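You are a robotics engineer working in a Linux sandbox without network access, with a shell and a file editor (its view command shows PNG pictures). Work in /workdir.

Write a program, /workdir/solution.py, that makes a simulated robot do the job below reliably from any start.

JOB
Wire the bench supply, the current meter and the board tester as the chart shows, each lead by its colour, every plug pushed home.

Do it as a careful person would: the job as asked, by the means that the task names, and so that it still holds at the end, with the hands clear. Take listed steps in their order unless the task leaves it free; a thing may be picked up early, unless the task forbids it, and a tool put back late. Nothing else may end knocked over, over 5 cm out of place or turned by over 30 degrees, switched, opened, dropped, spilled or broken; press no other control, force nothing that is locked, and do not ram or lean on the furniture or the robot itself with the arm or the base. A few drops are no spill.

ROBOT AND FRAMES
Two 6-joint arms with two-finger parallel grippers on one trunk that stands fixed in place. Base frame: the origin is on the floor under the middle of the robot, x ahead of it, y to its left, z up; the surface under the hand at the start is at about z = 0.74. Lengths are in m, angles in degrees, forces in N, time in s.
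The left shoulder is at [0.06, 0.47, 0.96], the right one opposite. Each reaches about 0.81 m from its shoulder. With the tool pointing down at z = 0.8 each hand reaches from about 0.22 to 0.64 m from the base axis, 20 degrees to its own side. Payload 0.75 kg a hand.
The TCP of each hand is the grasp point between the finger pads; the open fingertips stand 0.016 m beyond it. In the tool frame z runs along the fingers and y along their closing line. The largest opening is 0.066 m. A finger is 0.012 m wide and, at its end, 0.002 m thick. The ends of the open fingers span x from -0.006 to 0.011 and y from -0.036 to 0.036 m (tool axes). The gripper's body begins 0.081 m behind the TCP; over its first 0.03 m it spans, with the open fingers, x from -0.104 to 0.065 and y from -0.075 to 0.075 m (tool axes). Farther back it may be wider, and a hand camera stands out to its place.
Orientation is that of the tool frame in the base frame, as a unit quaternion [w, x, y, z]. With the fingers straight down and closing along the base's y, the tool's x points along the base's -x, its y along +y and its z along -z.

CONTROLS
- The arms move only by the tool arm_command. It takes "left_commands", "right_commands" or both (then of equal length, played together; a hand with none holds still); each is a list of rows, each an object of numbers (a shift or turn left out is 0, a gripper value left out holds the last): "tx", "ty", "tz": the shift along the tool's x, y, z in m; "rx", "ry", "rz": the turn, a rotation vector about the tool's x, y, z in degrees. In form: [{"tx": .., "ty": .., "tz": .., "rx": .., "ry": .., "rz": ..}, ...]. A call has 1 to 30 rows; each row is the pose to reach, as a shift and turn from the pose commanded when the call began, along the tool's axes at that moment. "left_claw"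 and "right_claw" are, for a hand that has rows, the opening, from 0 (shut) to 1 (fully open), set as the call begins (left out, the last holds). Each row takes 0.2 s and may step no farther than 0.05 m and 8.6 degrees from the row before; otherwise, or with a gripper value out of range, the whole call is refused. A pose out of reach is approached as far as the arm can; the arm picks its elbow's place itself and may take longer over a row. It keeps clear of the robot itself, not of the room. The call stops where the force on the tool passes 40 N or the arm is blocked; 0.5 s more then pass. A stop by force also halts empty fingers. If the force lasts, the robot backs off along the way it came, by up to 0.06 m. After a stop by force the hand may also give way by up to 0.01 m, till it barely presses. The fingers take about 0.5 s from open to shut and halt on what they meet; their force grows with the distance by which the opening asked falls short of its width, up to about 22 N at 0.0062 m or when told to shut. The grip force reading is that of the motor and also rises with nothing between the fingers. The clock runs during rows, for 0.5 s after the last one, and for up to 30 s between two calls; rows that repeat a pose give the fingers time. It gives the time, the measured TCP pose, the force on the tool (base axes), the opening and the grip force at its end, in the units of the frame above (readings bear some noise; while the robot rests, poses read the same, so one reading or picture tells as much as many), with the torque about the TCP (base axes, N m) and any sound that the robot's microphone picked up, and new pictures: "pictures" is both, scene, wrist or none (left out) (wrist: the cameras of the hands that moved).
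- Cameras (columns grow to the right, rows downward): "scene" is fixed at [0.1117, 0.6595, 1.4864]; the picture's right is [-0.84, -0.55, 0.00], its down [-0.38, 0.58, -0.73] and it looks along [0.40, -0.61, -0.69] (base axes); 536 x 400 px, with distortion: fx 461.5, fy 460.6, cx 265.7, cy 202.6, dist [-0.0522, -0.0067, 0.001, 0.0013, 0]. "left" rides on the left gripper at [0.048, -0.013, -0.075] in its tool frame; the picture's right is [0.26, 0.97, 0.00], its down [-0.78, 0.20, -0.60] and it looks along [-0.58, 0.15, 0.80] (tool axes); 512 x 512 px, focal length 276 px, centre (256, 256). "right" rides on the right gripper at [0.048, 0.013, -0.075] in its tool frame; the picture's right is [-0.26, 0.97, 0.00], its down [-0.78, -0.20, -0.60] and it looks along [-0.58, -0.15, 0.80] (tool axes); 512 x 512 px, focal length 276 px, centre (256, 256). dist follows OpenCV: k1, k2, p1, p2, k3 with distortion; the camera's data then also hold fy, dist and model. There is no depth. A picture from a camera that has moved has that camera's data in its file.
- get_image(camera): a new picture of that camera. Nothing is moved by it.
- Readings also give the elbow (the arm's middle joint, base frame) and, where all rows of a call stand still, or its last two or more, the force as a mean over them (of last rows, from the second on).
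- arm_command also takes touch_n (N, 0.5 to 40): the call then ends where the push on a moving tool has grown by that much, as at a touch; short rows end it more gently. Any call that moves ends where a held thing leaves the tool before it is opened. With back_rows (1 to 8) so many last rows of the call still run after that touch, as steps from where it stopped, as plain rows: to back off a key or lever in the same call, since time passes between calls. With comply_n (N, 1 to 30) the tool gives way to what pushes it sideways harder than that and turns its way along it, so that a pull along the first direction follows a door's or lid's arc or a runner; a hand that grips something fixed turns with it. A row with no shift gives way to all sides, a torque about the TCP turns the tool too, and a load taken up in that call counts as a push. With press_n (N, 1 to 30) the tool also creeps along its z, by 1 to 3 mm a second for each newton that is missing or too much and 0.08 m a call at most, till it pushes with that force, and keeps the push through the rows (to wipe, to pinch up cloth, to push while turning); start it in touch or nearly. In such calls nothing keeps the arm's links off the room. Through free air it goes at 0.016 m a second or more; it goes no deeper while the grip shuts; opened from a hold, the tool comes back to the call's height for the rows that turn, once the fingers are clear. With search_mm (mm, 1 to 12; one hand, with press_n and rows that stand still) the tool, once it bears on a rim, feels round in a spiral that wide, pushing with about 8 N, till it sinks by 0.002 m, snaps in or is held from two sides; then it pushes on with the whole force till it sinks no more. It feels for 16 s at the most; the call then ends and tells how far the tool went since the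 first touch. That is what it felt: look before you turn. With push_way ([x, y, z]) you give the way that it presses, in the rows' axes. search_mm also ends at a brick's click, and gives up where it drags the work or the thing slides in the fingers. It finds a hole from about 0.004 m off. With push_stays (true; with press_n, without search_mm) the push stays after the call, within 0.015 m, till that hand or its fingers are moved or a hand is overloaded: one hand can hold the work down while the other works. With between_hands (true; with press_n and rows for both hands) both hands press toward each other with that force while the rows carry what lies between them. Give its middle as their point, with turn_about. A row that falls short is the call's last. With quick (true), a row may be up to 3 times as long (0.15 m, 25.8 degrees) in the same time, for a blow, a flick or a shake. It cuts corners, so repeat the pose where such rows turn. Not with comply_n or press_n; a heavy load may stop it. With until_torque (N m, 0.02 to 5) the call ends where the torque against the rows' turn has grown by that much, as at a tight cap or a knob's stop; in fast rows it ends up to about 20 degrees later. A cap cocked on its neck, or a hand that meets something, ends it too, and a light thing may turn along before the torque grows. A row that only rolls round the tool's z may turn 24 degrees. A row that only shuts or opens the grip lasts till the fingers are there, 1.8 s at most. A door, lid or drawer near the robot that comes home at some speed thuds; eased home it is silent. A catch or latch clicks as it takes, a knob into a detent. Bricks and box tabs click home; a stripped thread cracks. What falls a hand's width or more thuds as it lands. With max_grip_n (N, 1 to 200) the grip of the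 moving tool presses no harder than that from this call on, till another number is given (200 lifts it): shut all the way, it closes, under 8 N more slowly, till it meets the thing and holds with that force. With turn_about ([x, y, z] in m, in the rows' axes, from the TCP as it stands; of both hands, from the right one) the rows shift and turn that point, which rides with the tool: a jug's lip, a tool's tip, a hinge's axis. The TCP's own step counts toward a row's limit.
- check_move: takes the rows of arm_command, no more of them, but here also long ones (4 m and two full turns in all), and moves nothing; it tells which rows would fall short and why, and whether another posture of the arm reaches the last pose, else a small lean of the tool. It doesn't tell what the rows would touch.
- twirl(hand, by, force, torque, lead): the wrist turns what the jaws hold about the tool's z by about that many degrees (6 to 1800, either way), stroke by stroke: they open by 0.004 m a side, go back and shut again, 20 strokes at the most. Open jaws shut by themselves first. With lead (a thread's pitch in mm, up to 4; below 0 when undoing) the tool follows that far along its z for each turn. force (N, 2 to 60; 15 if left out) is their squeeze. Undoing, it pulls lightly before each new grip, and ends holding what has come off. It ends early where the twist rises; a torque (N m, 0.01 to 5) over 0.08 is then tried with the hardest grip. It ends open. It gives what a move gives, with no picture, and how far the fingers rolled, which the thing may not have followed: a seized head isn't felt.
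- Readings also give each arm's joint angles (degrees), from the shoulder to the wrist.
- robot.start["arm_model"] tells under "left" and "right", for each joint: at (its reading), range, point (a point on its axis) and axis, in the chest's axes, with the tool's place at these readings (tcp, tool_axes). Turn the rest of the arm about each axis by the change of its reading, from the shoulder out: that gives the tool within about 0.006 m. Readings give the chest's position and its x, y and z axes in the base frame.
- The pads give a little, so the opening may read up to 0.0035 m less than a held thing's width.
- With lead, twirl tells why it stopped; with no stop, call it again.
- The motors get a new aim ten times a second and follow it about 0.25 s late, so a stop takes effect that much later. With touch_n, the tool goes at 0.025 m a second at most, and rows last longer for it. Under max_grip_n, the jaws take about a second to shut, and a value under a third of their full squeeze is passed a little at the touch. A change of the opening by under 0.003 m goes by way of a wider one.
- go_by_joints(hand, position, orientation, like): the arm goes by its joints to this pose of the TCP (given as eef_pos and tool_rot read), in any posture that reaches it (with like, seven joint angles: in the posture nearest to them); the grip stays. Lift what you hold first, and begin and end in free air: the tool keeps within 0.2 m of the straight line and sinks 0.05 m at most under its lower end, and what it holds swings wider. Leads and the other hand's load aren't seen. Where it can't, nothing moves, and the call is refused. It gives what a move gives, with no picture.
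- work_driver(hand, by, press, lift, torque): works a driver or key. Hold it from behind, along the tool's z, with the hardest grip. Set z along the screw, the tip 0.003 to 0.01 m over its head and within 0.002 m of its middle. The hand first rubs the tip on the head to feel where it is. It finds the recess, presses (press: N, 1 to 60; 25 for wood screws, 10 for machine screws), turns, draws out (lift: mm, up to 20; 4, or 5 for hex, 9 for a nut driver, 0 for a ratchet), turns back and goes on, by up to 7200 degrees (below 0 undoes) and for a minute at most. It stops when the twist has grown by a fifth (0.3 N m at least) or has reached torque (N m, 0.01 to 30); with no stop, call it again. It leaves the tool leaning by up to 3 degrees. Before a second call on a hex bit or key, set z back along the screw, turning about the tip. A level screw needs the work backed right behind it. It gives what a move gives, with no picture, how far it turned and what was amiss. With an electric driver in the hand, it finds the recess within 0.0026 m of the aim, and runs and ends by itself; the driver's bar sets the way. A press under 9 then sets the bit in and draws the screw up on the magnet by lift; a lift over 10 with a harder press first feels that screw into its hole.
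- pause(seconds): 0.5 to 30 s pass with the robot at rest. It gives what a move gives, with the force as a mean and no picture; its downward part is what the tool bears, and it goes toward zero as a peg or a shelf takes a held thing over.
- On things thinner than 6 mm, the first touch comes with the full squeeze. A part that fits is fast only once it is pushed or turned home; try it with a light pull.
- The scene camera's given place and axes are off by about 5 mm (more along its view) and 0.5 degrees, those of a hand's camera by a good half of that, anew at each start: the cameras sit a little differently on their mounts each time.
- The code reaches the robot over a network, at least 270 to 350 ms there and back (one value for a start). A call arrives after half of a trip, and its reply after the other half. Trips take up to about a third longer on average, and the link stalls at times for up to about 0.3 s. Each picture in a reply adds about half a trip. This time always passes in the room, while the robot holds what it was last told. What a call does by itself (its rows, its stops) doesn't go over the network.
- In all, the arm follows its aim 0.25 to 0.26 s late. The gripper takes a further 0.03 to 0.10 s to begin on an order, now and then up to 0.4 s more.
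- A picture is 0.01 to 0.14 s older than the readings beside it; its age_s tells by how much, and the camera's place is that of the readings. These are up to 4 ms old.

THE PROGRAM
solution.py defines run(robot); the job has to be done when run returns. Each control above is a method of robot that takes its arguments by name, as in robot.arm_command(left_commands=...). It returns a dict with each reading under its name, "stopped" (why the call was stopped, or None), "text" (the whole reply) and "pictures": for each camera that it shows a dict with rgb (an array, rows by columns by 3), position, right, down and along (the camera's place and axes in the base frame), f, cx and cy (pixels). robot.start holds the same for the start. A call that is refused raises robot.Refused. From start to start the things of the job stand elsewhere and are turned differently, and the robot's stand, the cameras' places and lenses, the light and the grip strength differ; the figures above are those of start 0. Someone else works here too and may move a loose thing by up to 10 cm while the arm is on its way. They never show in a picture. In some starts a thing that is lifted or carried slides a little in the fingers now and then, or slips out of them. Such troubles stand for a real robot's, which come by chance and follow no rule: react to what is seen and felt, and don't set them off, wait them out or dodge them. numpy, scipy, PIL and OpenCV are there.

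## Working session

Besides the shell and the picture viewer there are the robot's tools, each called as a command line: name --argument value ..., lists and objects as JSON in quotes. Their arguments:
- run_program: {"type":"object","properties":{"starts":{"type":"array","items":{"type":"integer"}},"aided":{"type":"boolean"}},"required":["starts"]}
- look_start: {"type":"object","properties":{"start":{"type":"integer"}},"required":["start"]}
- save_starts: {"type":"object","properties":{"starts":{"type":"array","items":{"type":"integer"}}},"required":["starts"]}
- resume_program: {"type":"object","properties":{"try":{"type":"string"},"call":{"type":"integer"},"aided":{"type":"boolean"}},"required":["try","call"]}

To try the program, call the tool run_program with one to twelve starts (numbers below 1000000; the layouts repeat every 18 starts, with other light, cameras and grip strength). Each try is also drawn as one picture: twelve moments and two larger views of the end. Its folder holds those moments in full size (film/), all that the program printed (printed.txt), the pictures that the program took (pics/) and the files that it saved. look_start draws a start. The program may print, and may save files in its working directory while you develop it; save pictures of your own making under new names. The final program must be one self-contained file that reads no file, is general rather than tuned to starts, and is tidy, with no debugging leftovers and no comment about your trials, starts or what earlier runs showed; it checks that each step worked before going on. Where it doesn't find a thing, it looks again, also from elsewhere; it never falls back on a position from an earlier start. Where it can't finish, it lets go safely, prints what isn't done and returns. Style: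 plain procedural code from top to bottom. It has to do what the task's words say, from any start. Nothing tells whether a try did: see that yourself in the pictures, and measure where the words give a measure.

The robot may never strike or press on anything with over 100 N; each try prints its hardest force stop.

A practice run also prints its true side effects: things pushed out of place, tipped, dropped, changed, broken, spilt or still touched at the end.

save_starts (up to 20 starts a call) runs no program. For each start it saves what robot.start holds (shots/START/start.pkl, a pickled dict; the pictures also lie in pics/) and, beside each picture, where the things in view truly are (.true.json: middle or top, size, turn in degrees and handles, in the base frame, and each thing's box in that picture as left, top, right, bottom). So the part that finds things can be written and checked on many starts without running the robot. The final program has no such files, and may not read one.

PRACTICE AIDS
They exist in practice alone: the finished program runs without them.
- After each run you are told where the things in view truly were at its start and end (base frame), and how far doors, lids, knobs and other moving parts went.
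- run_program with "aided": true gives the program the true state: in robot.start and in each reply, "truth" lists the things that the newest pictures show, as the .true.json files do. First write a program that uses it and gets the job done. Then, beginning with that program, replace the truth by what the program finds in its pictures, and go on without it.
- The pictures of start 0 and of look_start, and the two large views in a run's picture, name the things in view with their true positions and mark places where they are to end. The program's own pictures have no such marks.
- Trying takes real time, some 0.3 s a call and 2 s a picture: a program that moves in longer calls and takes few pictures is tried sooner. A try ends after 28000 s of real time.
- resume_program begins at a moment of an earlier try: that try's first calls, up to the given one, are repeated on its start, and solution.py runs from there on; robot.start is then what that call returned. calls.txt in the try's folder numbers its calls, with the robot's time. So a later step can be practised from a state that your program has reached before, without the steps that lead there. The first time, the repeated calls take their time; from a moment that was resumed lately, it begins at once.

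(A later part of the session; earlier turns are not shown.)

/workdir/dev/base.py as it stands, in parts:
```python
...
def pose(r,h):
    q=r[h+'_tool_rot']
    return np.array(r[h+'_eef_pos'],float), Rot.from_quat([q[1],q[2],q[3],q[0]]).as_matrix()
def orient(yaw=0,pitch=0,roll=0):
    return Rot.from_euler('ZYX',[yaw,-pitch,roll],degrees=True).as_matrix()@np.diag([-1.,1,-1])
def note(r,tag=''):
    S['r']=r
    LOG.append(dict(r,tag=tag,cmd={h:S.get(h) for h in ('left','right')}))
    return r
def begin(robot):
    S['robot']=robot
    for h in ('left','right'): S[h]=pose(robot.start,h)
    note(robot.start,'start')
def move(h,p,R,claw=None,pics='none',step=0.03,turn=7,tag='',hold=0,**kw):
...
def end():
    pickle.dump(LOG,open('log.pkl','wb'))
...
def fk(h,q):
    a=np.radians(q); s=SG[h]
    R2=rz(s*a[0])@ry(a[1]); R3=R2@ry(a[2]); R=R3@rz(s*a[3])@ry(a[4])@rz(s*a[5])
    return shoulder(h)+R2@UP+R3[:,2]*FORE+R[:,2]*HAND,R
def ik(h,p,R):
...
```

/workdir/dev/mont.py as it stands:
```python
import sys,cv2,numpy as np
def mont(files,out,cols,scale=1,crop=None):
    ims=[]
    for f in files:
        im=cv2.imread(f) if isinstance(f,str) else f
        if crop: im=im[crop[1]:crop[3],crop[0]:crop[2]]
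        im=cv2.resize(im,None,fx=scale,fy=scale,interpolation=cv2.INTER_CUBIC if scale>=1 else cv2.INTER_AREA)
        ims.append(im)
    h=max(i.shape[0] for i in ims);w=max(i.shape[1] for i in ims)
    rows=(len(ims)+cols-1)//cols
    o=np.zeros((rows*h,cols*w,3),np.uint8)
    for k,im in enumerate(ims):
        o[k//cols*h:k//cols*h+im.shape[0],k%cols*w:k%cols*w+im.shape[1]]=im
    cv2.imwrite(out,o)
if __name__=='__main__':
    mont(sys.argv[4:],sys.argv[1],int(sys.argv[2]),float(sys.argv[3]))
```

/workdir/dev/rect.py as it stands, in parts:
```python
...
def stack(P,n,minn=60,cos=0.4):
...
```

run_program --starts '[4,10,14,17]'

```text
start 4: the program ran to its end; ended at 50 s after 21 calls; force stops 0; side effects: none; picture: runs/011_start4/film.png
truly, at the start (base frame, m): yellow patch lead middle [0.309, 0.184, 0.742]; yellow patch plug middle [0.31, 0.418, 0.746], turned 0.0 degrees; yellow patch plug middle [0.308, -0.05, 0.746], turned 0.0 degrees; blue patch lead middle [0.334, 0.177, 0.743]; blue patch plug middle [0.324, 0.346, 0.746], turned 3.0 degrees; blue patch plug middle [0.343, 0.009, 0.746], turned 3.0 degrees; white patch lead middle [0.386, -0.056, 0.742]; white patch plug middle [0.379, 0.113, 0.744], turned 2.0 degrees; white patch plug middle [0.392, -0.224, 0.744], turned 2.0 degrees; red patch lead middle [0.463, 0.229, 0.743]; red patch plug middle [0.504, 0.397, 0.746], turned -14.0 degrees; red patch plug middle [0.421, 0.062, 0.746], turned -14.0 degrees; black patch lead middle [0.455, 0.027, 0.743]; black patch plug middle [0.495, 0.195, 0.746], turned -13.0 degrees; black patch plug middle [0.415, -0.14, 0.746], turned -13.0 degrees; black spacer middle [0.303, -0.303, 0.757], turned -90.0 degrees
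truly, at the end (base frame, m): yellow patch lead middle [0.309, 0.184, 0.742]; yellow patch plug middle [0.31, 0.418, 0.746], turned 0.0 degrees; yellow patch plug middle [0.308, -0.05, 0.746], turned 0.0 degrees; blue patch lead middle [0.334, 0.177, 0.743]; blue patch plug middle [0.324, 0.346, 0.746], turned 3.0 degrees; blue patch plug middle [0.343, 0.009, 0.746], turned 3.0 degrees; white patch lead middle [0.386, -0.056, 0.742]; white patch plug middle [0.379, 0.113, 0.744], turned 2.0 degrees; white patch plug middle [0.392, -0.224, 0.744], turned 2.0 degrees; red patch lead middle [0.463, 0.229, 0.743]; red patch plug middle [0.504, 0.397, 0.746], turned -14.0 degrees; red patch plug middle [0.421, 0.062, 0.746], turned -14.0 degrees; black patch lead middle [0.455, 0.027, 0.743]; black patch plug middle [0.495, 0.195, 0.746], turned -13.0 degrees; black patch plug middle [0.415, -0.14, 0.746], turned -13.0 degrees; reel spindle middle [0.325, -0.345, 0.776], turned -90.0 degrees

start 10: the program ran to its end; ended at 49 s after 21 calls; force stops 0; side effects: none; picture: runs/011_start10/film.png
truly, at the start (base frame, m): yellow patch lead middle [0.209, 0.108, 0.742]; yellow patch plug middle [0.208, 0.341, 0.746], turned 0.0 degrees; yellow patch plug middle [0.21, -0.127, 0.746], turned 0.0 degrees; blue patch lead middle [0.319, 0.114, 0.743]; blue patch plug middle [0.328, 0.284, 0.746], turned -8.0 degrees; blue patch plug middle [0.28, -0.051, 0.746], turned -8.0 degrees; white patch lead middle [0.287, -0.035, 0.742]; white patch plug middle [0.304, 0.133, 0.744], turned -6.0 degrees; white patch plug middle [0.27, -0.203, 0.744], turned -6.0 degrees; red patch lead middle [0.405, 0.063, 0.743]; red patch plug middle [0.399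, 0.235, 0.746], turned -1.0 degrees; red patch plug middle [0.435, -0.106, 0.746], turned 15.0 degrees; black patch lead middle [0.406, -0.038, 0.744]; black patch plug middle [0.422, 0.134, 0.746], turned -2.0 degrees; black patch plug middle [0.387, -0.209, 0.746], turned -6.0 degrees; scrap tray middle [0.385, 0.4, 0.749], turned -90.0 degrees
truly, at the end (base frame, m): yellow patch lead middle [0.209, 0.108, 0.742]; yellow patch plug middle [0.208, 0.341, 0.746], turned 0.0 degrees; yellow patch plug middle [0.21, -0.127, 0.746], turned 0.0 degrees; blue patch lead middle [0.319, 0.114, 0.743]; blue patch plug middle [0.328, 0.284, 0.746], turned -8.0 degrees; blue patch plug middle [0.28, -0.051, 0.746], turned -8.0 degrees; white patch lead middle [0.287, -0.035, 0.742]; white patch plug middle [0.304, 0.133, 0.744], turned -6.0 degrees; white patch plug middle [0.27, -0.203, 0.744], turned -6.0 degrees; red patch lead middle [0.405, 0.063, 0.743]; red patch plug middle [0.399, 0.235, 0.746], turned -1.0 degrees; black patch lead middle [0.406, -0.038, 0.744]; black patch plug middle [0.422, 0.134, 0.746], turned -2.0 degrees; black patch plug middle [0.387, -0.209, 0.746], turned -6.0 degrees; reel spindle middle [0.275, -0.445, 0.776], turned -90.0 degrees; black spacer middle [0.299, -0.403, 0.757], turned -90.0 degrees

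start 14: the program ran to its end; ended at 48 s after 21 calls; force stops 0; side effects: none; picture: runs/011_start14/film.png
truly, at the start (base frame, m): yellow patch lead middle [0.276, 0.013, 0.744]; yellow patch plug middle [0.306, 0.242, 0.746], turned -8.0 degrees; blue patch lead middle [0.276, 0.008, 0.744]; blue patch plug middle [0.278, 0.176, 0.746], turned -1.0 degrees; blue patch plug middle [0.273, -0.161, 0.746], turned -3.0 degrees; white patch lead middle [0.351, -0.135, 0.742]; white patch plug middle [0.345, 0.033, 0.744], turned 2.0 degrees; white patch plug middle [0.357, -0.304, 0.744], turned 2.0 degrees; red patch lead middle [0.424, 0.032, 0.743]; red patch plug middle [0.4, 0.203, 0.746], turned 8.0 degrees; red patch plug middle [0.448, -0.138, 0.746], turned 8.0 degrees; black patch lead middle [0.4, -0.062, 0.744]; black patch plug middle [0.427, 0.108, 0.746], turned -5.0 degrees; black patch plug middle [0.369, -0.231, 0.746], turned -9.0 degrees; red toe clamp middle [0.345, -0.406, 0.757], turned -90.0 degrees; black spacer middle [0.299, -0.403, 0.757], turned -90.0 degrees
truly, at the end (base frame, m): yellow patch lead middle [0.276, 0.013, 0.744]; yellow patch plug middle [0.306, 0.242, 0.746], turned -8.0 degrees; blue patch lead middle [0.276, 0.008, 0.744]; blue patch plug middle [0.278, 0.176, 0.746], turned -1.0 degrees; blue patch plug middle [0.273, -0.161, 0.746], turned -3.0 degrees; white patch lead middle [0.351, -0.135, 0.742]; white patch plug middle [0.345, 0.033, 0.744], turned 2.0 degrees; white patch plug middle [0.357, -0.304, 0.744], turned 2.0 degrees; red patch lead middle [0.424, 0.032, 0.743]; red patch plug middle [0.4, 0.203, 0.746], turned 8.0 degrees; red patch plug middle [0.448, -0.138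, 0.746], turned 8.0 degrees; black patch lead middle [0.4, -0.062, 0.744]; black patch plug middle [0.427, 0.108, 0.746], turned -5.0 degrees; black patch plug middle [0.369, -0.231, 0.746], turned -9.0 degrees; reel spindle middle [0.275, -0.445, 0.776], turned -90.0 degrees; black spacer middle [0.299, -0.403, 0.757], turned -90.0 degrees

start 17: the program ran to its end; ended at 48 s after 21 calls; force stops 0; side effects: none; picture: runs/011_start17/film.png
truly, at the start (base frame, m): yellow patch lead middle [0.308, 0.147, 0.742]; yellow patch plug middle [0.249, 0.373, 0.746], turned 15.0 degrees; yellow patch plug middle [0.372, -0.078, 0.746], turned 15.0 degrees; blue patch lead middle [0.324, 0.214, 0.744]; blue patch plug middle [0.308, 0.378, 0.746], turned 17.0 degrees; blue patch plug middle [0.281, 0.055, 0.746], turned -25.0 degrees; white patch lead middle [0.397, -0.058, 0.742]; white patch plug middle [0.362, 0.107, 0.744], turned 12.0 degrees; white patch plug middle [0.436, -0.222, 0.744], turned 15.0 degrees; red patch lead middle [0.364, 0.205, 0.743]; red patch plug middle [0.34, 0.376, 0.746], turned 8.0 degrees; red patch plug middle [0.387, 0.035, 0.746], turned 8.0 degrees; black patch lead middle [0.423, 0.017, 0.744]; black patch plug middle [0.442, 0.187, 0.746], turned -5.0 degrees; black patch plug middle [0.377, -0.147, 0.746], turned -25.0 degrees; black spacer middle [0.299, -0.303, 0.757], turned -90.0 degrees
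truly, at the end (base frame, m): yellow patch lead middle [0.308, 0.147, 0.742]; yellow patch plug middle [0.249, 0.373, 0.746], turned 15.0 degrees; yellow patch plug middle [0.372, -0.078, 0.746], turned 15.0 degrees; blue patch lead middle [0.324, 0.214, 0.744]; blue patch plug middle [0.308, 0.378, 0.746], turned 17.0 degrees; blue patch plug middle [0.281, 0.055, 0.746], turned -25.0 degrees; white patch lead middle [0.397, -0.058, 0.742]; white patch plug middle [0.362, 0.107, 0.744], turned 12.0 degrees; white patch plug middle [0.436, -0.222, 0.744], turned 15.0 degrees; red patch lead middle [0.364, 0.205, 0.743]; red patch plug middle [0.34, 0.376, 0.746], turned 8.0 degrees; red patch plug middle [0.387, 0.035, 0.746], turned 8.0 degrees; black patch lead middle [0.423, 0.017, 0.744]; black patch plug middle [0.442, 0.187, 0.746], turned -5.0 degrees; black patch plug middle [0.377, -0.147, 0.746], turned -25.0 degrees; reel spindle middle [0.275, -0.345, 0.776], turned -90.0 degrees
```

```bash
cd /workdir; cat dev/base.py > solution.py; cat >> solution.py <<'E'
def run(robot):
    import io,contextlib
    with contextlib.redirect_stdout(io.StringIO()):
        begin(robot)
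        move('right',[0.3,-0.3,1.0],orient(),tag='park')
        move('left',[0.33,0.08,0.90],orient(),claw=0.45,hold=2)
        move('right',[0.33,-0.14,0.93],orient(90,40),pics='wrist',tag='hand',hold=2)
        for yaw in (30,60,90,-45):
            move('left',[0.33,0.08,0.90],orient(yaw),hold=2)
            note(robot.arm_command(right_commands=[{}],pictures='wrist'),'hand')
    end()
E
python3 - <<'E'
import sys,glob,pickle; sys.path.insert(0,'dev')
import cv2,numpy as np
from mont import mont
L=pickle.load(open('runs/011_start4/log.pkl','rb'))
ims=[]
for r in L:
    if r['tag']=='gap' and 'left' in r['pictures']:
        im=(255*(r['pictures']['left']['rgb'][...,::-1]/255)**.5).astype(np.uint8).copy();print(r['left_finger_gap'])
        for k in range(0,512,50):
            for j in range(0,512,50): cv2.drawMarker(im,(k,j),(0,0,255) if k%100==0 and j%100==0 else (255,0,0),0,5)
        ims.append(im)
mont(ims,'v/a.png',3,1)
E
```

```text
0.0298
0.0121
0.0659
```

run_program --starts '[0]'

```text
start 0: the program ran to its end; ended at 26 s after 11 calls; force stops 0; side effects: none; picture: runs/012_start0/film.png
truly, at the start (base frame, m): yellow patch lead middle [0.312, 0.059, 0.742]; yellow patch plug middle [0.327, 0.293, 0.746], turned -4.0 degrees; yellow patch plug middle [0.297, -0.174, 0.746], turned -4.0 degrees; blue patch lead middle [0.269, 0.053, 0.743]; blue patch plug middle [0.289, 0.221, 0.746], turned -7.0 degrees; blue patch plug middle [0.25, -0.115, 0.746], turned -7.0 degrees; white patch lead middle [0.344, -0.078, 0.742]; white patch plug middle [0.344, 0.091, 0.744], turned 0.0 degrees; white patch plug middle [0.344, -0.246, 0.744], turned 0.0 degrees; red patch lead middle [0.398, 0.149, 0.743]; red patch plug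 middle [0.435, 0.317, 0.746], turned -12.0 degrees; red patch plug middle [0.361, -0.019, 0.746], turned -12.0 degrees; black patch lead middle [0.438, -0.079, 0.743]; black patch plug middle [0.456, 0.092, 0.746], turned -6.0 degrees; black patch plug middle [0.42, -0.25, 0.746], turned -6.0 degrees; black spacer middle [0.253, -0.353, 0.757], turned -90.0 degrees
truly, at the end (base frame, m): yellow patch lead middle [0.312, 0.059, 0.742]; yellow patch plug middle [0.327, 0.293, 0.746], turned -4.0 degrees; blue patch lead middle [0.269, 0.053, 0.743]; blue patch plug middle [0.289, 0.221, 0.746], turned -7.0 degrees; white patch lead middle [0.344, -0.078, 0.742]; white patch plug middle [0.344, 0.091, 0.744], turned 0.0 degrees; red patch lead middle [0.398, 0.149, 0.743]; red patch plug middle [0.435, 0.317, 0.746], turned -12.0 degrees; red patch plug middle [0.361, -0.019, 0.746], turned -12.0 degrees; black patch lead middle [0.438, -0.079, 0.743]; black patch plug middle [0.456, 0.092, 0.746], turned -6.0 degrees; reel spindle middle [0.275, -0.395, 0.776], turned -90.0 degrees; wooden parts board middle [0.335, -0.395, 0.75], turned -90.0 degrees; brass thumb nut middle [0.303, -0.439, 0.754], turned -90.0 degrees; brass thumb nut middle [0.253, -0.439, 0.754], turned -90.0 degrees; scrap tray middle [0.385, 0.45, 0.749], turned -90.0 degrees
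```

```bash
cd /workdir; d=$(ls -d runs/*|tail -1); python3 - <<'E'
import sys,glob,pickle; sys.path.insert(0,'dev')
import cv2,numpy as np
from mont import mont
d=sorted(glob.glob('runs/*'))[-1]
L=pickle.load(open(d+'/log.pkl','rb'))
ims=[(255*(r['pictures']['right']['rgb'][::-1,::-1,::-1]/255)**.5).astype(np.uint8)[:330,100:412] for r in L if r['tag']=='hand']
mont(ims,'v/b.png',5,1)
E
```

```text
(no output)
```

View /workdir/v/a.png

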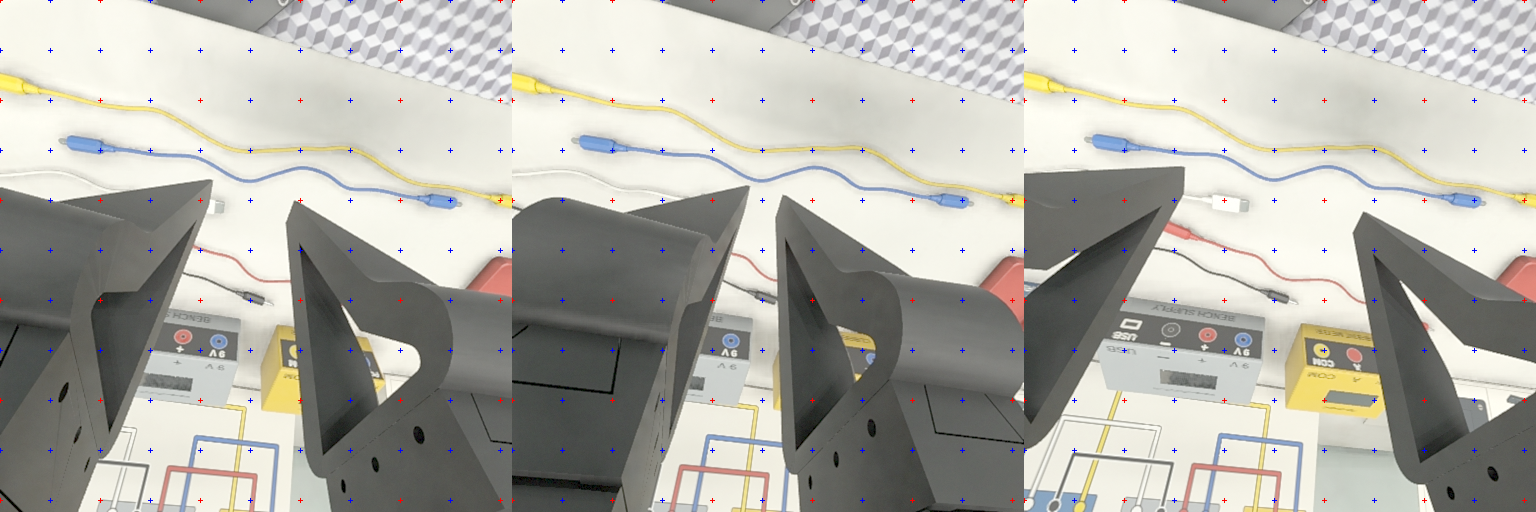

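View /workdir/v/b.png

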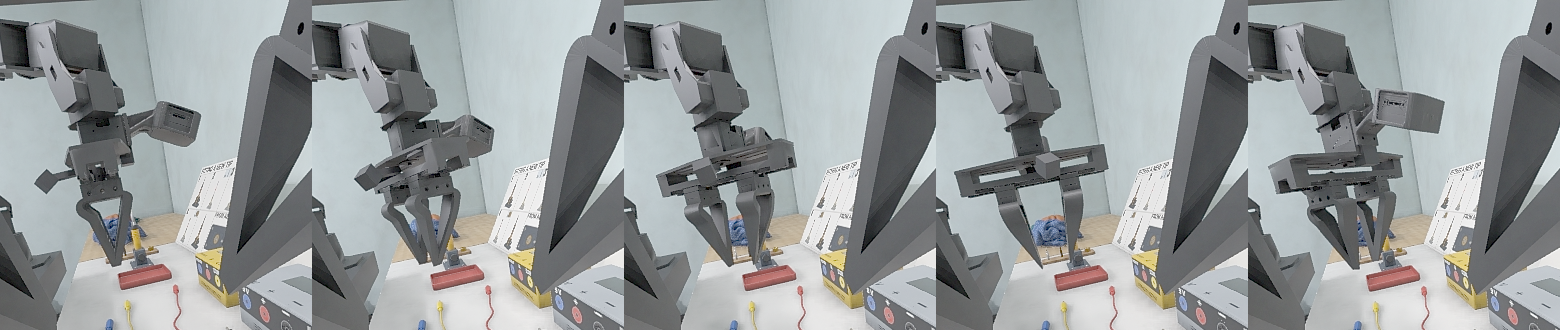

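```bash
cd /workdir; cat > dev/t5.py <<'E'
import sys,glob,pickle; sys.path.insert(0,'dev')
from base import *
import cv2
from mont import mont
np.set_printoptions(suppress=True,precision=1,linewidth=200)
L=[r for r in pickle.load(open('runs/012_start0/log.pkl','rb')) if r['tag']=='hand']
ims=[]
for r,ax in ((L[0],0),(L[3],1)):
    p,R=fk('left',ik('left',*pose(r,'left'))+[0.06,0.05,-0.4,-0.03,-1.93,-2.07])
    c=r['pictures']['right'];pr,Rr=pose(r,'right');t=c['position']+Rr@[.004,-.0057,-.003]
    a,b=np.meshgrid(np.arange(600)*.0004-.12,np.arange(500)*.0004-.17)
    P=np.stack([a,0*a-.015,b] if ax==0 else [0*a,a,b],-1)@R.T+p
    y=(P-t)@np.c_[c['right'],c['down'],c['along']]
    im=cv2.remap((255*(c['rgb'][...,::-1]/255)**.5).astype(np.uint8),(y[...,:2]/y[...,2:]*276.3+255.5).astype(np.float32),None,cv2.INTER_CUBIC)
    for k in range(0,600,50):
        for j in range(25,500,50): cv2.drawMarker(im,(k,j),(0,0,255) if k==300 or j==425 else (255,0,0),0,5)
    ims.append(im)
mont(ims,'v/a.png',2)
# rough corner triangulation, start 4 left
Rm=np.array([[0.2567,-0.7759,-0.5763],[0.9665,0.2064,0.1526],[0.0006,-0.5961,0.8029]])
def tri(obs):
    A=np.zeros((3,3));b=np.zeros(3)
    for side,gap,u,v in obs:
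        d=Rm@[(u-255.5)/276.3,(v-255.5)/276.3,1];d/=np.linalg.norm(d);o=np.array([48,-13,-75.])
        F=np.array([1,side,1]);d=d*F;o=o*F-[0,gap/2,0]
        M=np.eye(3)-np.outer(d,d);A+=M;b+=M@o
    return np.linalg.solve(A,b)
print('rear',tri([(-1,29.8,212,180),(-1,12.1,237,186),(-1,65.9,160,167),(1,29.8,294,201),(1,12.1,270,195),(1,65.9,340,212)]))
print('front',tri([(-1,65.9,160,193),(1,29.8,286,223),(1,12.1,264,218),(1,65.9,329,233)]))
print('knee',tri([(1,29.8,308,462),(1,12.1,272,458),(1,65.9,379,467),(-1,29.8,108,452),(-1,65.9,14,438)]))
print('hole',tri([(1,29.8,375,464),(1,12.1,324,459),(1,65.9,469,473)]))
E
python3 dev/t5.py
```

```text
rear [ 3.5  2.7 31.1]
front [-3.7  0.2 23.8]
knee [-32.8  10.3 -49.4]
hole [  0.9   4.6 -59.2]
```

View /workdir/v/a.png

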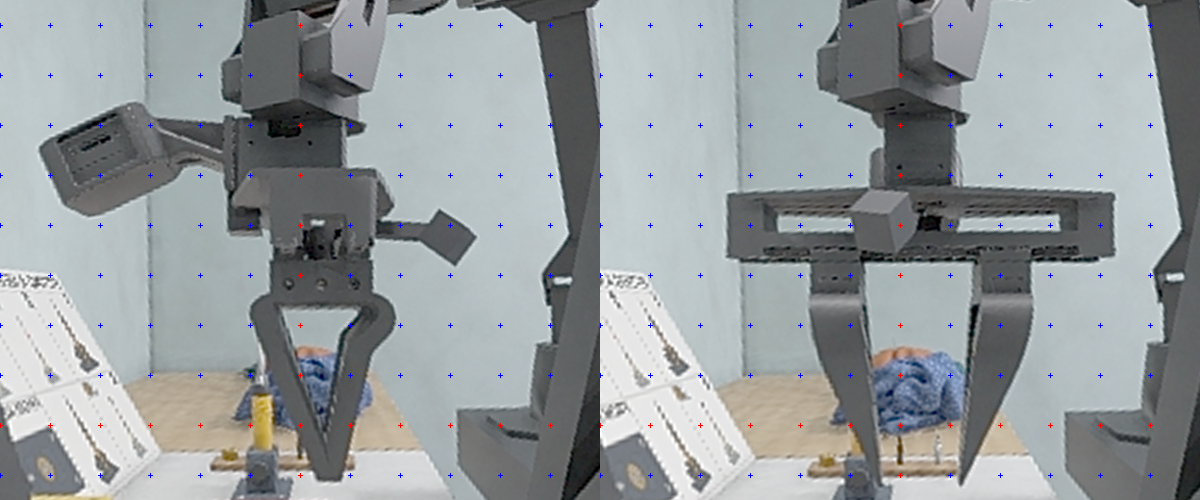

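```bash
cd /workdir; ls; ls dev runs v | head -120; cat dev/base.py
```

```text
dev
pics
runs
shots
solution.py
start0
v
dev:
armfit.py
armfit0.pkl
base.py
exp1.py
mont.py
plot.py
rect.py
sfm.py
sfm0.pkl
sfm0t.pkl
sheet.py
t1.py
t2.py
t3.py
t4.py
t5.py

runs:
002_start1
003_start0
004_start0
005_start0
006_start0
007_start0
008_start0
009_start0
010_start0
011_start10
011_start14
011_start17
011_start4
012_start0

v:
a.png
b.png
import numpy as np, pickle, os, time
from scipy.spatial.transform import Rotation as Rot
LOG=[]
S={}
def pose(r,h):
    q=r[h+'_tool_rot']
    return np.array(r[h+'_eef_pos'],float), Rot.from_quat([q[1],q[2],q[3],q[0]]).as_matrix()
def orient(yaw=0,pitch=0,roll=0):
    return Rot.from_euler('ZYX',[yaw,-pitch,roll],degrees=True).as_matrix()@np.diag([-1.,1,-1])
def note(r,tag=''):
    S['r']=r
    LOG.append(dict(r,tag=tag,cmd={h:S.get(h) for h in ('left','right')}))
    return r
def begin(robot):
    S['robot']=robot
    for h in ('left','right'): S[h]=pose(robot.start,h)
    note(robot.start,'start')
def move(h,p,R,claw=None,pics='none',step=0.03,turn=7,tag='',hold=0,**kw):
    p0,R0=S[h]
    p=np.array(p,float)
    d=R0.T@(p-p0); w=Rot.from_matrix(R0.T@R).as_rotvec(degrees=True)
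    n=int(min(30-hold,max(1,np.ceil(np.linalg.norm(d)/step),np.ceil(np.linalg.norm(w)/turn))))
    rows=[dict(zip(('tx','ty','tz','rx','ry','rz'),map(float,np.r_[d,w]*min(k,n)/n))) for k in range(1,n+1+hold)]
    a={h+'_commands':rows,'pictures':pics}
    if claw is not None: a[h+'_claw']=claw
    r=S['robot'].arm_command(**a,**kw)
    S[h]=(p,R)
    note(r,tag)
    pm,Rm=pose(r,h)
    print(tag,h,'t',r['time_s'],'cmd',p.round(4),'err',((pm-p)*1000).round(1),Rot.from_matrix(Rm@R.T).as_rotvec(degrees=True).round(2),'F',r[h+'_ft_force'],'gap',r[h+'_finger_gap'],r['stopped'])
    return r
def end():
    pickle.dump(LOG,open('log.pkl','wb'))
def rz(a):
    c,s=np.cos(a),np.sin(a); return np.array([[c,-s,0],[s,c,0],[0,0,1.]])
def ry(a):
    c,s=np.cos(a),np.sin(a); return np.array([[c,0,s],[0,1.,0],[-s,0,c]])
SG={'left':-1,'right':1}
UP=np.array([0.06,0,0.3]); FORE=0.3; HAND=0.2
def shoulder(h): return np.array([0.06,-0.47*SG[h],0.96])
def fk(h,q):
    a=np.radians(q); s=SG[h]
    R2=rz(s*a[0])@ry(a[1]); R3=R2@ry(a[2]); R=R3@rz(s*a[3])@ry(a[4])@rz(s*a[5])
    return shoulder(h)+R2@UP+R3[:,2]*FORE+R[:,2]*HAND,R
def ik(h,p,R):
    s=SG[h]; w=p-R[:,2]*HAND-shoulder(h)
    L=np.linalg.norm(UP); d=np.linalg.norm(w)
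    c=(d*d-L*L-FORE**2)/(2*L*FORE)
    if abs(c)>1: return None
    e=np.arccos(c); off=np.arctan2(UP[0],UP[2])
    a1=np.arctan2(w[1],w[0])
    a2=np.arctan2(np.hypot(w[0],w[1]),w[2])-np.arctan2(FORE*np.sin(e),L+FORE*np.cos(e))-off
    a3=e+off
    M=(rz(a1)@ry(a2+a3)).T@R
    return np.degrees([s*a1,a2,a3,s*np.arctan2(M[1,2],M[0,2]),np.arccos(M[2,2]),s*np.arctan2(M[2,1],-M[2,0])])
def joints(r,h): return np.delete(np.array(r[h+'_joint angles']),2)
def chain(h,q):
    a=np.radians(q); s=SG[h]
    R1=rz(s*a[0]);R2=R1@ry(a[1]); R3=R2@ry(a[2]); R4=R3@rz(s*a[3]);R=R4@ry(a[4])@rz(s*a[5])
    p0=shoulder(h);e=p0+R2@UP;w=e+R3[:,2]*FORE;t=w+R[:,2]*HAND
    return np.array([p0,p0,e,w,w,t]),np.array([s*R1[:,2],R1[:,1],R1[:,1],s*R3[:,2],R4[:,1],s*R[:,2]]),R
def jac(h,q):
    P,A,R=chain(h,q)
    return np.c_[np.cross(A,P[5]-P),A].T
def grav(h,q):
    P,A,R=chain(h,q)
    ms=[(1,0.8,P[1]+(P[2]-P[1])*0.7),(2,0.75,(P[2]+P[3])/2),(5,0.8,P[3]+R[:,2]*0.09-R[:,0]*0.01)]
    return np.array([sum(A[j]@np.cross(c-P[j],[0,0,-9.81*m]) for k,m,c in ms if k>=j) for j in range(6)])
```

```bash
cd /workdir; cat dev/exp1.py; cat dev/armfit.py; cat dev/rect.py; cat dev/sheet.py; cat dev/mont.py
```

```text
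OFF=np.array([0.06,0.12-0.07,0.17-0.57,-0.03,-1.93,-2.07]); BASE=np.array([-8.76,1.18,-2.1])/1000
def toread(p,R): return fk('left',ik('left',np.array(p)-BASE,R)-OFF)
def true(r):
    p,R=fk('left',ik('left',*pose(r,'left'))+OFF); return p+BASE,R
def mv(p,R,tag,**kw):
    r=move('left',*toread(p,R),tag=tag,**kw)
    print('    true err',((true(r)[0]-p)*1000).round(1),r['left_wrist_torque'],r['left_gripper_force'],[l for l in r['text'].split('\n') if not l.startswith(('left_','right_','chest','time','left joints','pictures'))])
    return r
def tr(r,name):
    print('    ',[(t['centre'],t['yaw'],t['tilt']) for t in r.get('truth',[]) if t['name']==name])
def show(r):
    print(r['time_s'],true(r)[0].round(4),r['left_ft_force'],r['left_finger_gap'],r['stopped'],[l for l in r['text'].split('\n') if not l.startswith(('left_','right_','chest','time','left joints','pictures'))],[(t['centre'],t['yaw'],t['tilt']) for t in r.get('truth',[]) if t['name']=='red patch plug'][:1])
import sys; sys.path.insert(0,'dev')
from base import *
from scipy.optimize import least_squares
np.set_printoptions(suppress=True,precision=2,linewidth=200)
V,X,masks=pickle.load(open('dev/sfm0.pkl','rb'))
def chain(h,q):
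    a=np.radians(q); s=SG[h]
    R1=rz(s*a[0]);R2=R1@ry(a[1]); R3=R2@ry(a[2]); R4=R3@rz(s*a[3]);R=R4@ry(a[4])@rz(s*a[5])
    p0=shoulder(h);e=p0+R2@UP;w=e+R3[:,2]*FORE;t=w+R[:,2]*HAND
    return [p0,p0,e,w,w,t],[s*R1[:,2],R1[:,1],R1[:,1],s*R3[:,2],R4[:,1],s*R[:,2]],R
def grav(h,q):
    P,A,R=chain(h,q)
    ms=[(1,0.8,P[1]+(P[2]-P[1])*0.7),(2,0.75,(P[2]+P[3])/2),(5,0.8,P[3]+R[:,2]*0.09-R[:,0]*0.01)]
    return np.array([sum(A[j]@np.cross(c-P[j],[0,0,-9.81*m]) for k,m,c in ms if k>=j) for j in range(6)])
for v in V:
    h=v['h'];p,R=pose(v['r'],h);v['q']=ik(h,p,R);v['g']=grav(h,v['q'])
    v['mt']=R.T@(v['t']-p);v['mR']=R.T@v['R'];v['dq']=ik(h,*v['r']['cmd'][h])-v['q']
for h in ('left','right'):
    print(h,np.mean([v['mt'] for v in V if v['h']==h],0)*1000,np.std([v['mt'] for v in V if v['h']==h],0)*1000,Rot.from_matrix([v['mR'] for v in V if v['h']==h]).mean().as_matrix().round(4).tolist())
def res(x,mode,show=False):
    G=Rot.from_rotvec(np.radians(x[:3])).as_matrix();out=[]
    for i,v in enumerate(V):
        h=v['h'];a=x[7+30*(h=='right'):][:30]
        q=v['q']+a[:6]
        if mode>=1:q=q+a[12:18]*v['g']
        if mode>=2:q=q+a[18:24]*np.tanh(v['g']/0.05)
        if mode>=3:q=q+a[24:30]*np.tanh(v['dq']/0.1)
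        p,R=fk(h,q)
        t=p+R@(v['mt']+a[6:9]/1000);Rc=R@Rot.from_rotvec(np.radians(a[9:12])).as_matrix()@v['mR']
        tt=G@(v['tt']-[.45,0,.8])*(1+x[6]/100)+[.45,0,.8]+x[3:6]/1000
        e=np.r_[Rot.from_matrix(G@v['Rt']@Rc.T).as_rotvec(degrees=True),(tt-t)*1000]
        if show and i%3==0: print(i,h,v['n'],e,v['g'])
        out.append(e/[.1,.1,.1,.4,.4,.4]*min(1,np.sqrt(v['n']/120)))
    pr=np.r_[[5]*3,[20]*3,5,np.tile([3]*6+[2]*3+[.3]*3+[1]*18,2)]
    return np.r_[np.ravel(out),x/pr]
for mode in range(4):
    s=least_squares(res,np.zeros(67),args=(mode,),loss='soft_l1')
    print('mode',mode,s.cost,s.x[:7]);print(s.x[7:].reshape(10,6))
    if mode==1: res(s.x,mode,True); pickle.dump(s.x,open('dev/armfit0.pkl','wb'))
for h in ('left','right'):
    print(np.sort([v['dq'] for v in V if v['h']==h],axis=0).T)
import sys; sys.path.insert(0,'dev')
from base import *
import cv2
from scipy.optimize import least_squares
np.set_printoptions(suppress=True,precision=4,linewidth=200)
V,X,masks=pickle.load(open('dev/sfm0.pkl','rb')); x=pickle.load(open('dev/armfit0.pkl','rb'))
G=Rot.from_rotvec(np.radians(x[:3])).as_matrix()
T=lambda p:(p-[.45,0,.8])@G.T*(1+x[6]/100)+[.45,0,.8]+x[3:6]/1000
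X=T(X)
for v in V: v['tt']=T(v['tt']);v['Rt']=G@v['Rt']
def proj(v,P):
    y=(P-v['tt'])@v['Rt'];return (y[...,:2]/np.maximum(y[...,2:],1e-3)*276.3+255.5).astype(np.float32)
def stack(P,n,minn=60,cos=0.4):
    S=[]
    for v in V:
        if v['n']<minn: continue
        uv=proj(v,P);im=cv2.remap(v['p']['rgb'].astype(np.float32),uv,None,cv2.INTER_CUBIC)
        d=v['tt']-P;dist=np.linalg.norm(d,axis=-1)
        ok=(cv2.remap(masks[v['h']],uv,None,cv2.INTER_NEAREST)>0)&(d@n/dist>cos)&(dist<0.3)
        im[~ok]=np.nan;S.append(im)
    return np.array(S)
if __name__=='__main__':
  out=[]
  for y0,y1 in ((0.18,0.33),(-0.05,0.13),(-0.23,-0.08)):
    P=X[(X[:,1]>y0)&(X[:,1]<y1)&(X[:,0]>.47)&(X[:,0]<.515)&(X[:,2]>.745)&(X[:,2]<.80)]
    s=least_squares(lambda a:P[:,0]-a[0]-a[1]*(P[:,1]-(y0+y1)/2)-a[2]*(P[:,2]-.78),[.5,0,0],loss='cauchy',f_scale=0.0005)
    print(len(P),s.x,np.median(abs(s.fun)))
    u,w=np.meshgrid(np.arange(800)*.00025-.1,.82-np.arange(360)*.00025)
    e=np.array([-s.x[1],-1,0]);e/=np.linalg.norm(e)
    Q=np.array([s.x[0],(y0+y1)/2,0])+u[...,None]*e+w[...,None]*[0,0,1]
    im=np.nan_to_num(np.nanmedian(stack(Q,np.array([-1,0,0]),35),0)).clip(0,255).astype(np.uint8)
    out.append(im)
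  u,w=np.meshgrid(.4-np.arange(800)*.001,.7-np.arange(540)*.001)
  ims=[]
  for z in (0.746,0.80):
    Q=np.stack([w,u,0*u+z],-1)
    ims.append(np.nan_to_num(np.nanmedian(stack(Q,np.array([0,0,1]),35,0.3),0)).clip(0,255).astype(np.uint8))
  cv2.imwrite('v/a.png',np.hstack([np.vstack(out),np.vstack(ims)])[...,::-1])
import sys,cv2,numpy as np,glob,os
sys.path.insert(0,os.path.dirname(__file__))
from mont import mont
def sheet(files,out,cols,scale,rot=True,crop=None):
    ims=[]
    for f in files:
        im=cv2.imread(f)
        if crop: im=im[crop[1]:crop[3],crop[0]:crop[2]]
        if rot and 'scene' not in f and 'film' not in f: im=im[::-1,::-1].copy()
        im=cv2.resize(im,None,fx=scale,fy=scale,interpolation=cv2.INTER_CUBIC if scale>=1 else cv2.INTER_AREA)
        cv2.putText(im,os.path.basename(f)[:5],(3,14),0,0.5,(255,0,255),1)
        ims.append(im)
    mont(ims,out,cols)
if __name__=='__main__':
    sheet(sys.argv[4:],sys.argv[1],int(sys.argv[2]),float(sys.argv[3]))
import sys,cv2,numpy as np
def mont(files,out,cols,scale=1,crop=None):
    ims=[]
    for f in files:
        im=cv2.imread(f) if isinstance(f,str) else f
        if crop: im=im[crop[1]:crop[3],crop[0]:crop[2]]
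        im=cv2.resize(im,None,fx=scale,fy=scale,interpolation=cv2.INTER_CUBIC if scale>=1 else cv2.INTER_AREA)
        ims.append(im)
    h=max(i.shape[0] for i in ims);w=max(i.shape[1] for i in ims)
    rows=(len(ims)+cols-1)//cols
    o=np.zeros((rows*h,cols*w,3),np.uint8)
    for k,im in enumerate(ims):
        o[k//cols*h:k//cols*h+im.shape[0],k%cols*w:k%cols*w+im.shape[1]]=im
    cv2.imwrite(out,o)
if __name__=='__main__':
    mont(sys.argv[4:],sys.argv[1],int(sys.argv[2]),float(sys.argv[3]))
```

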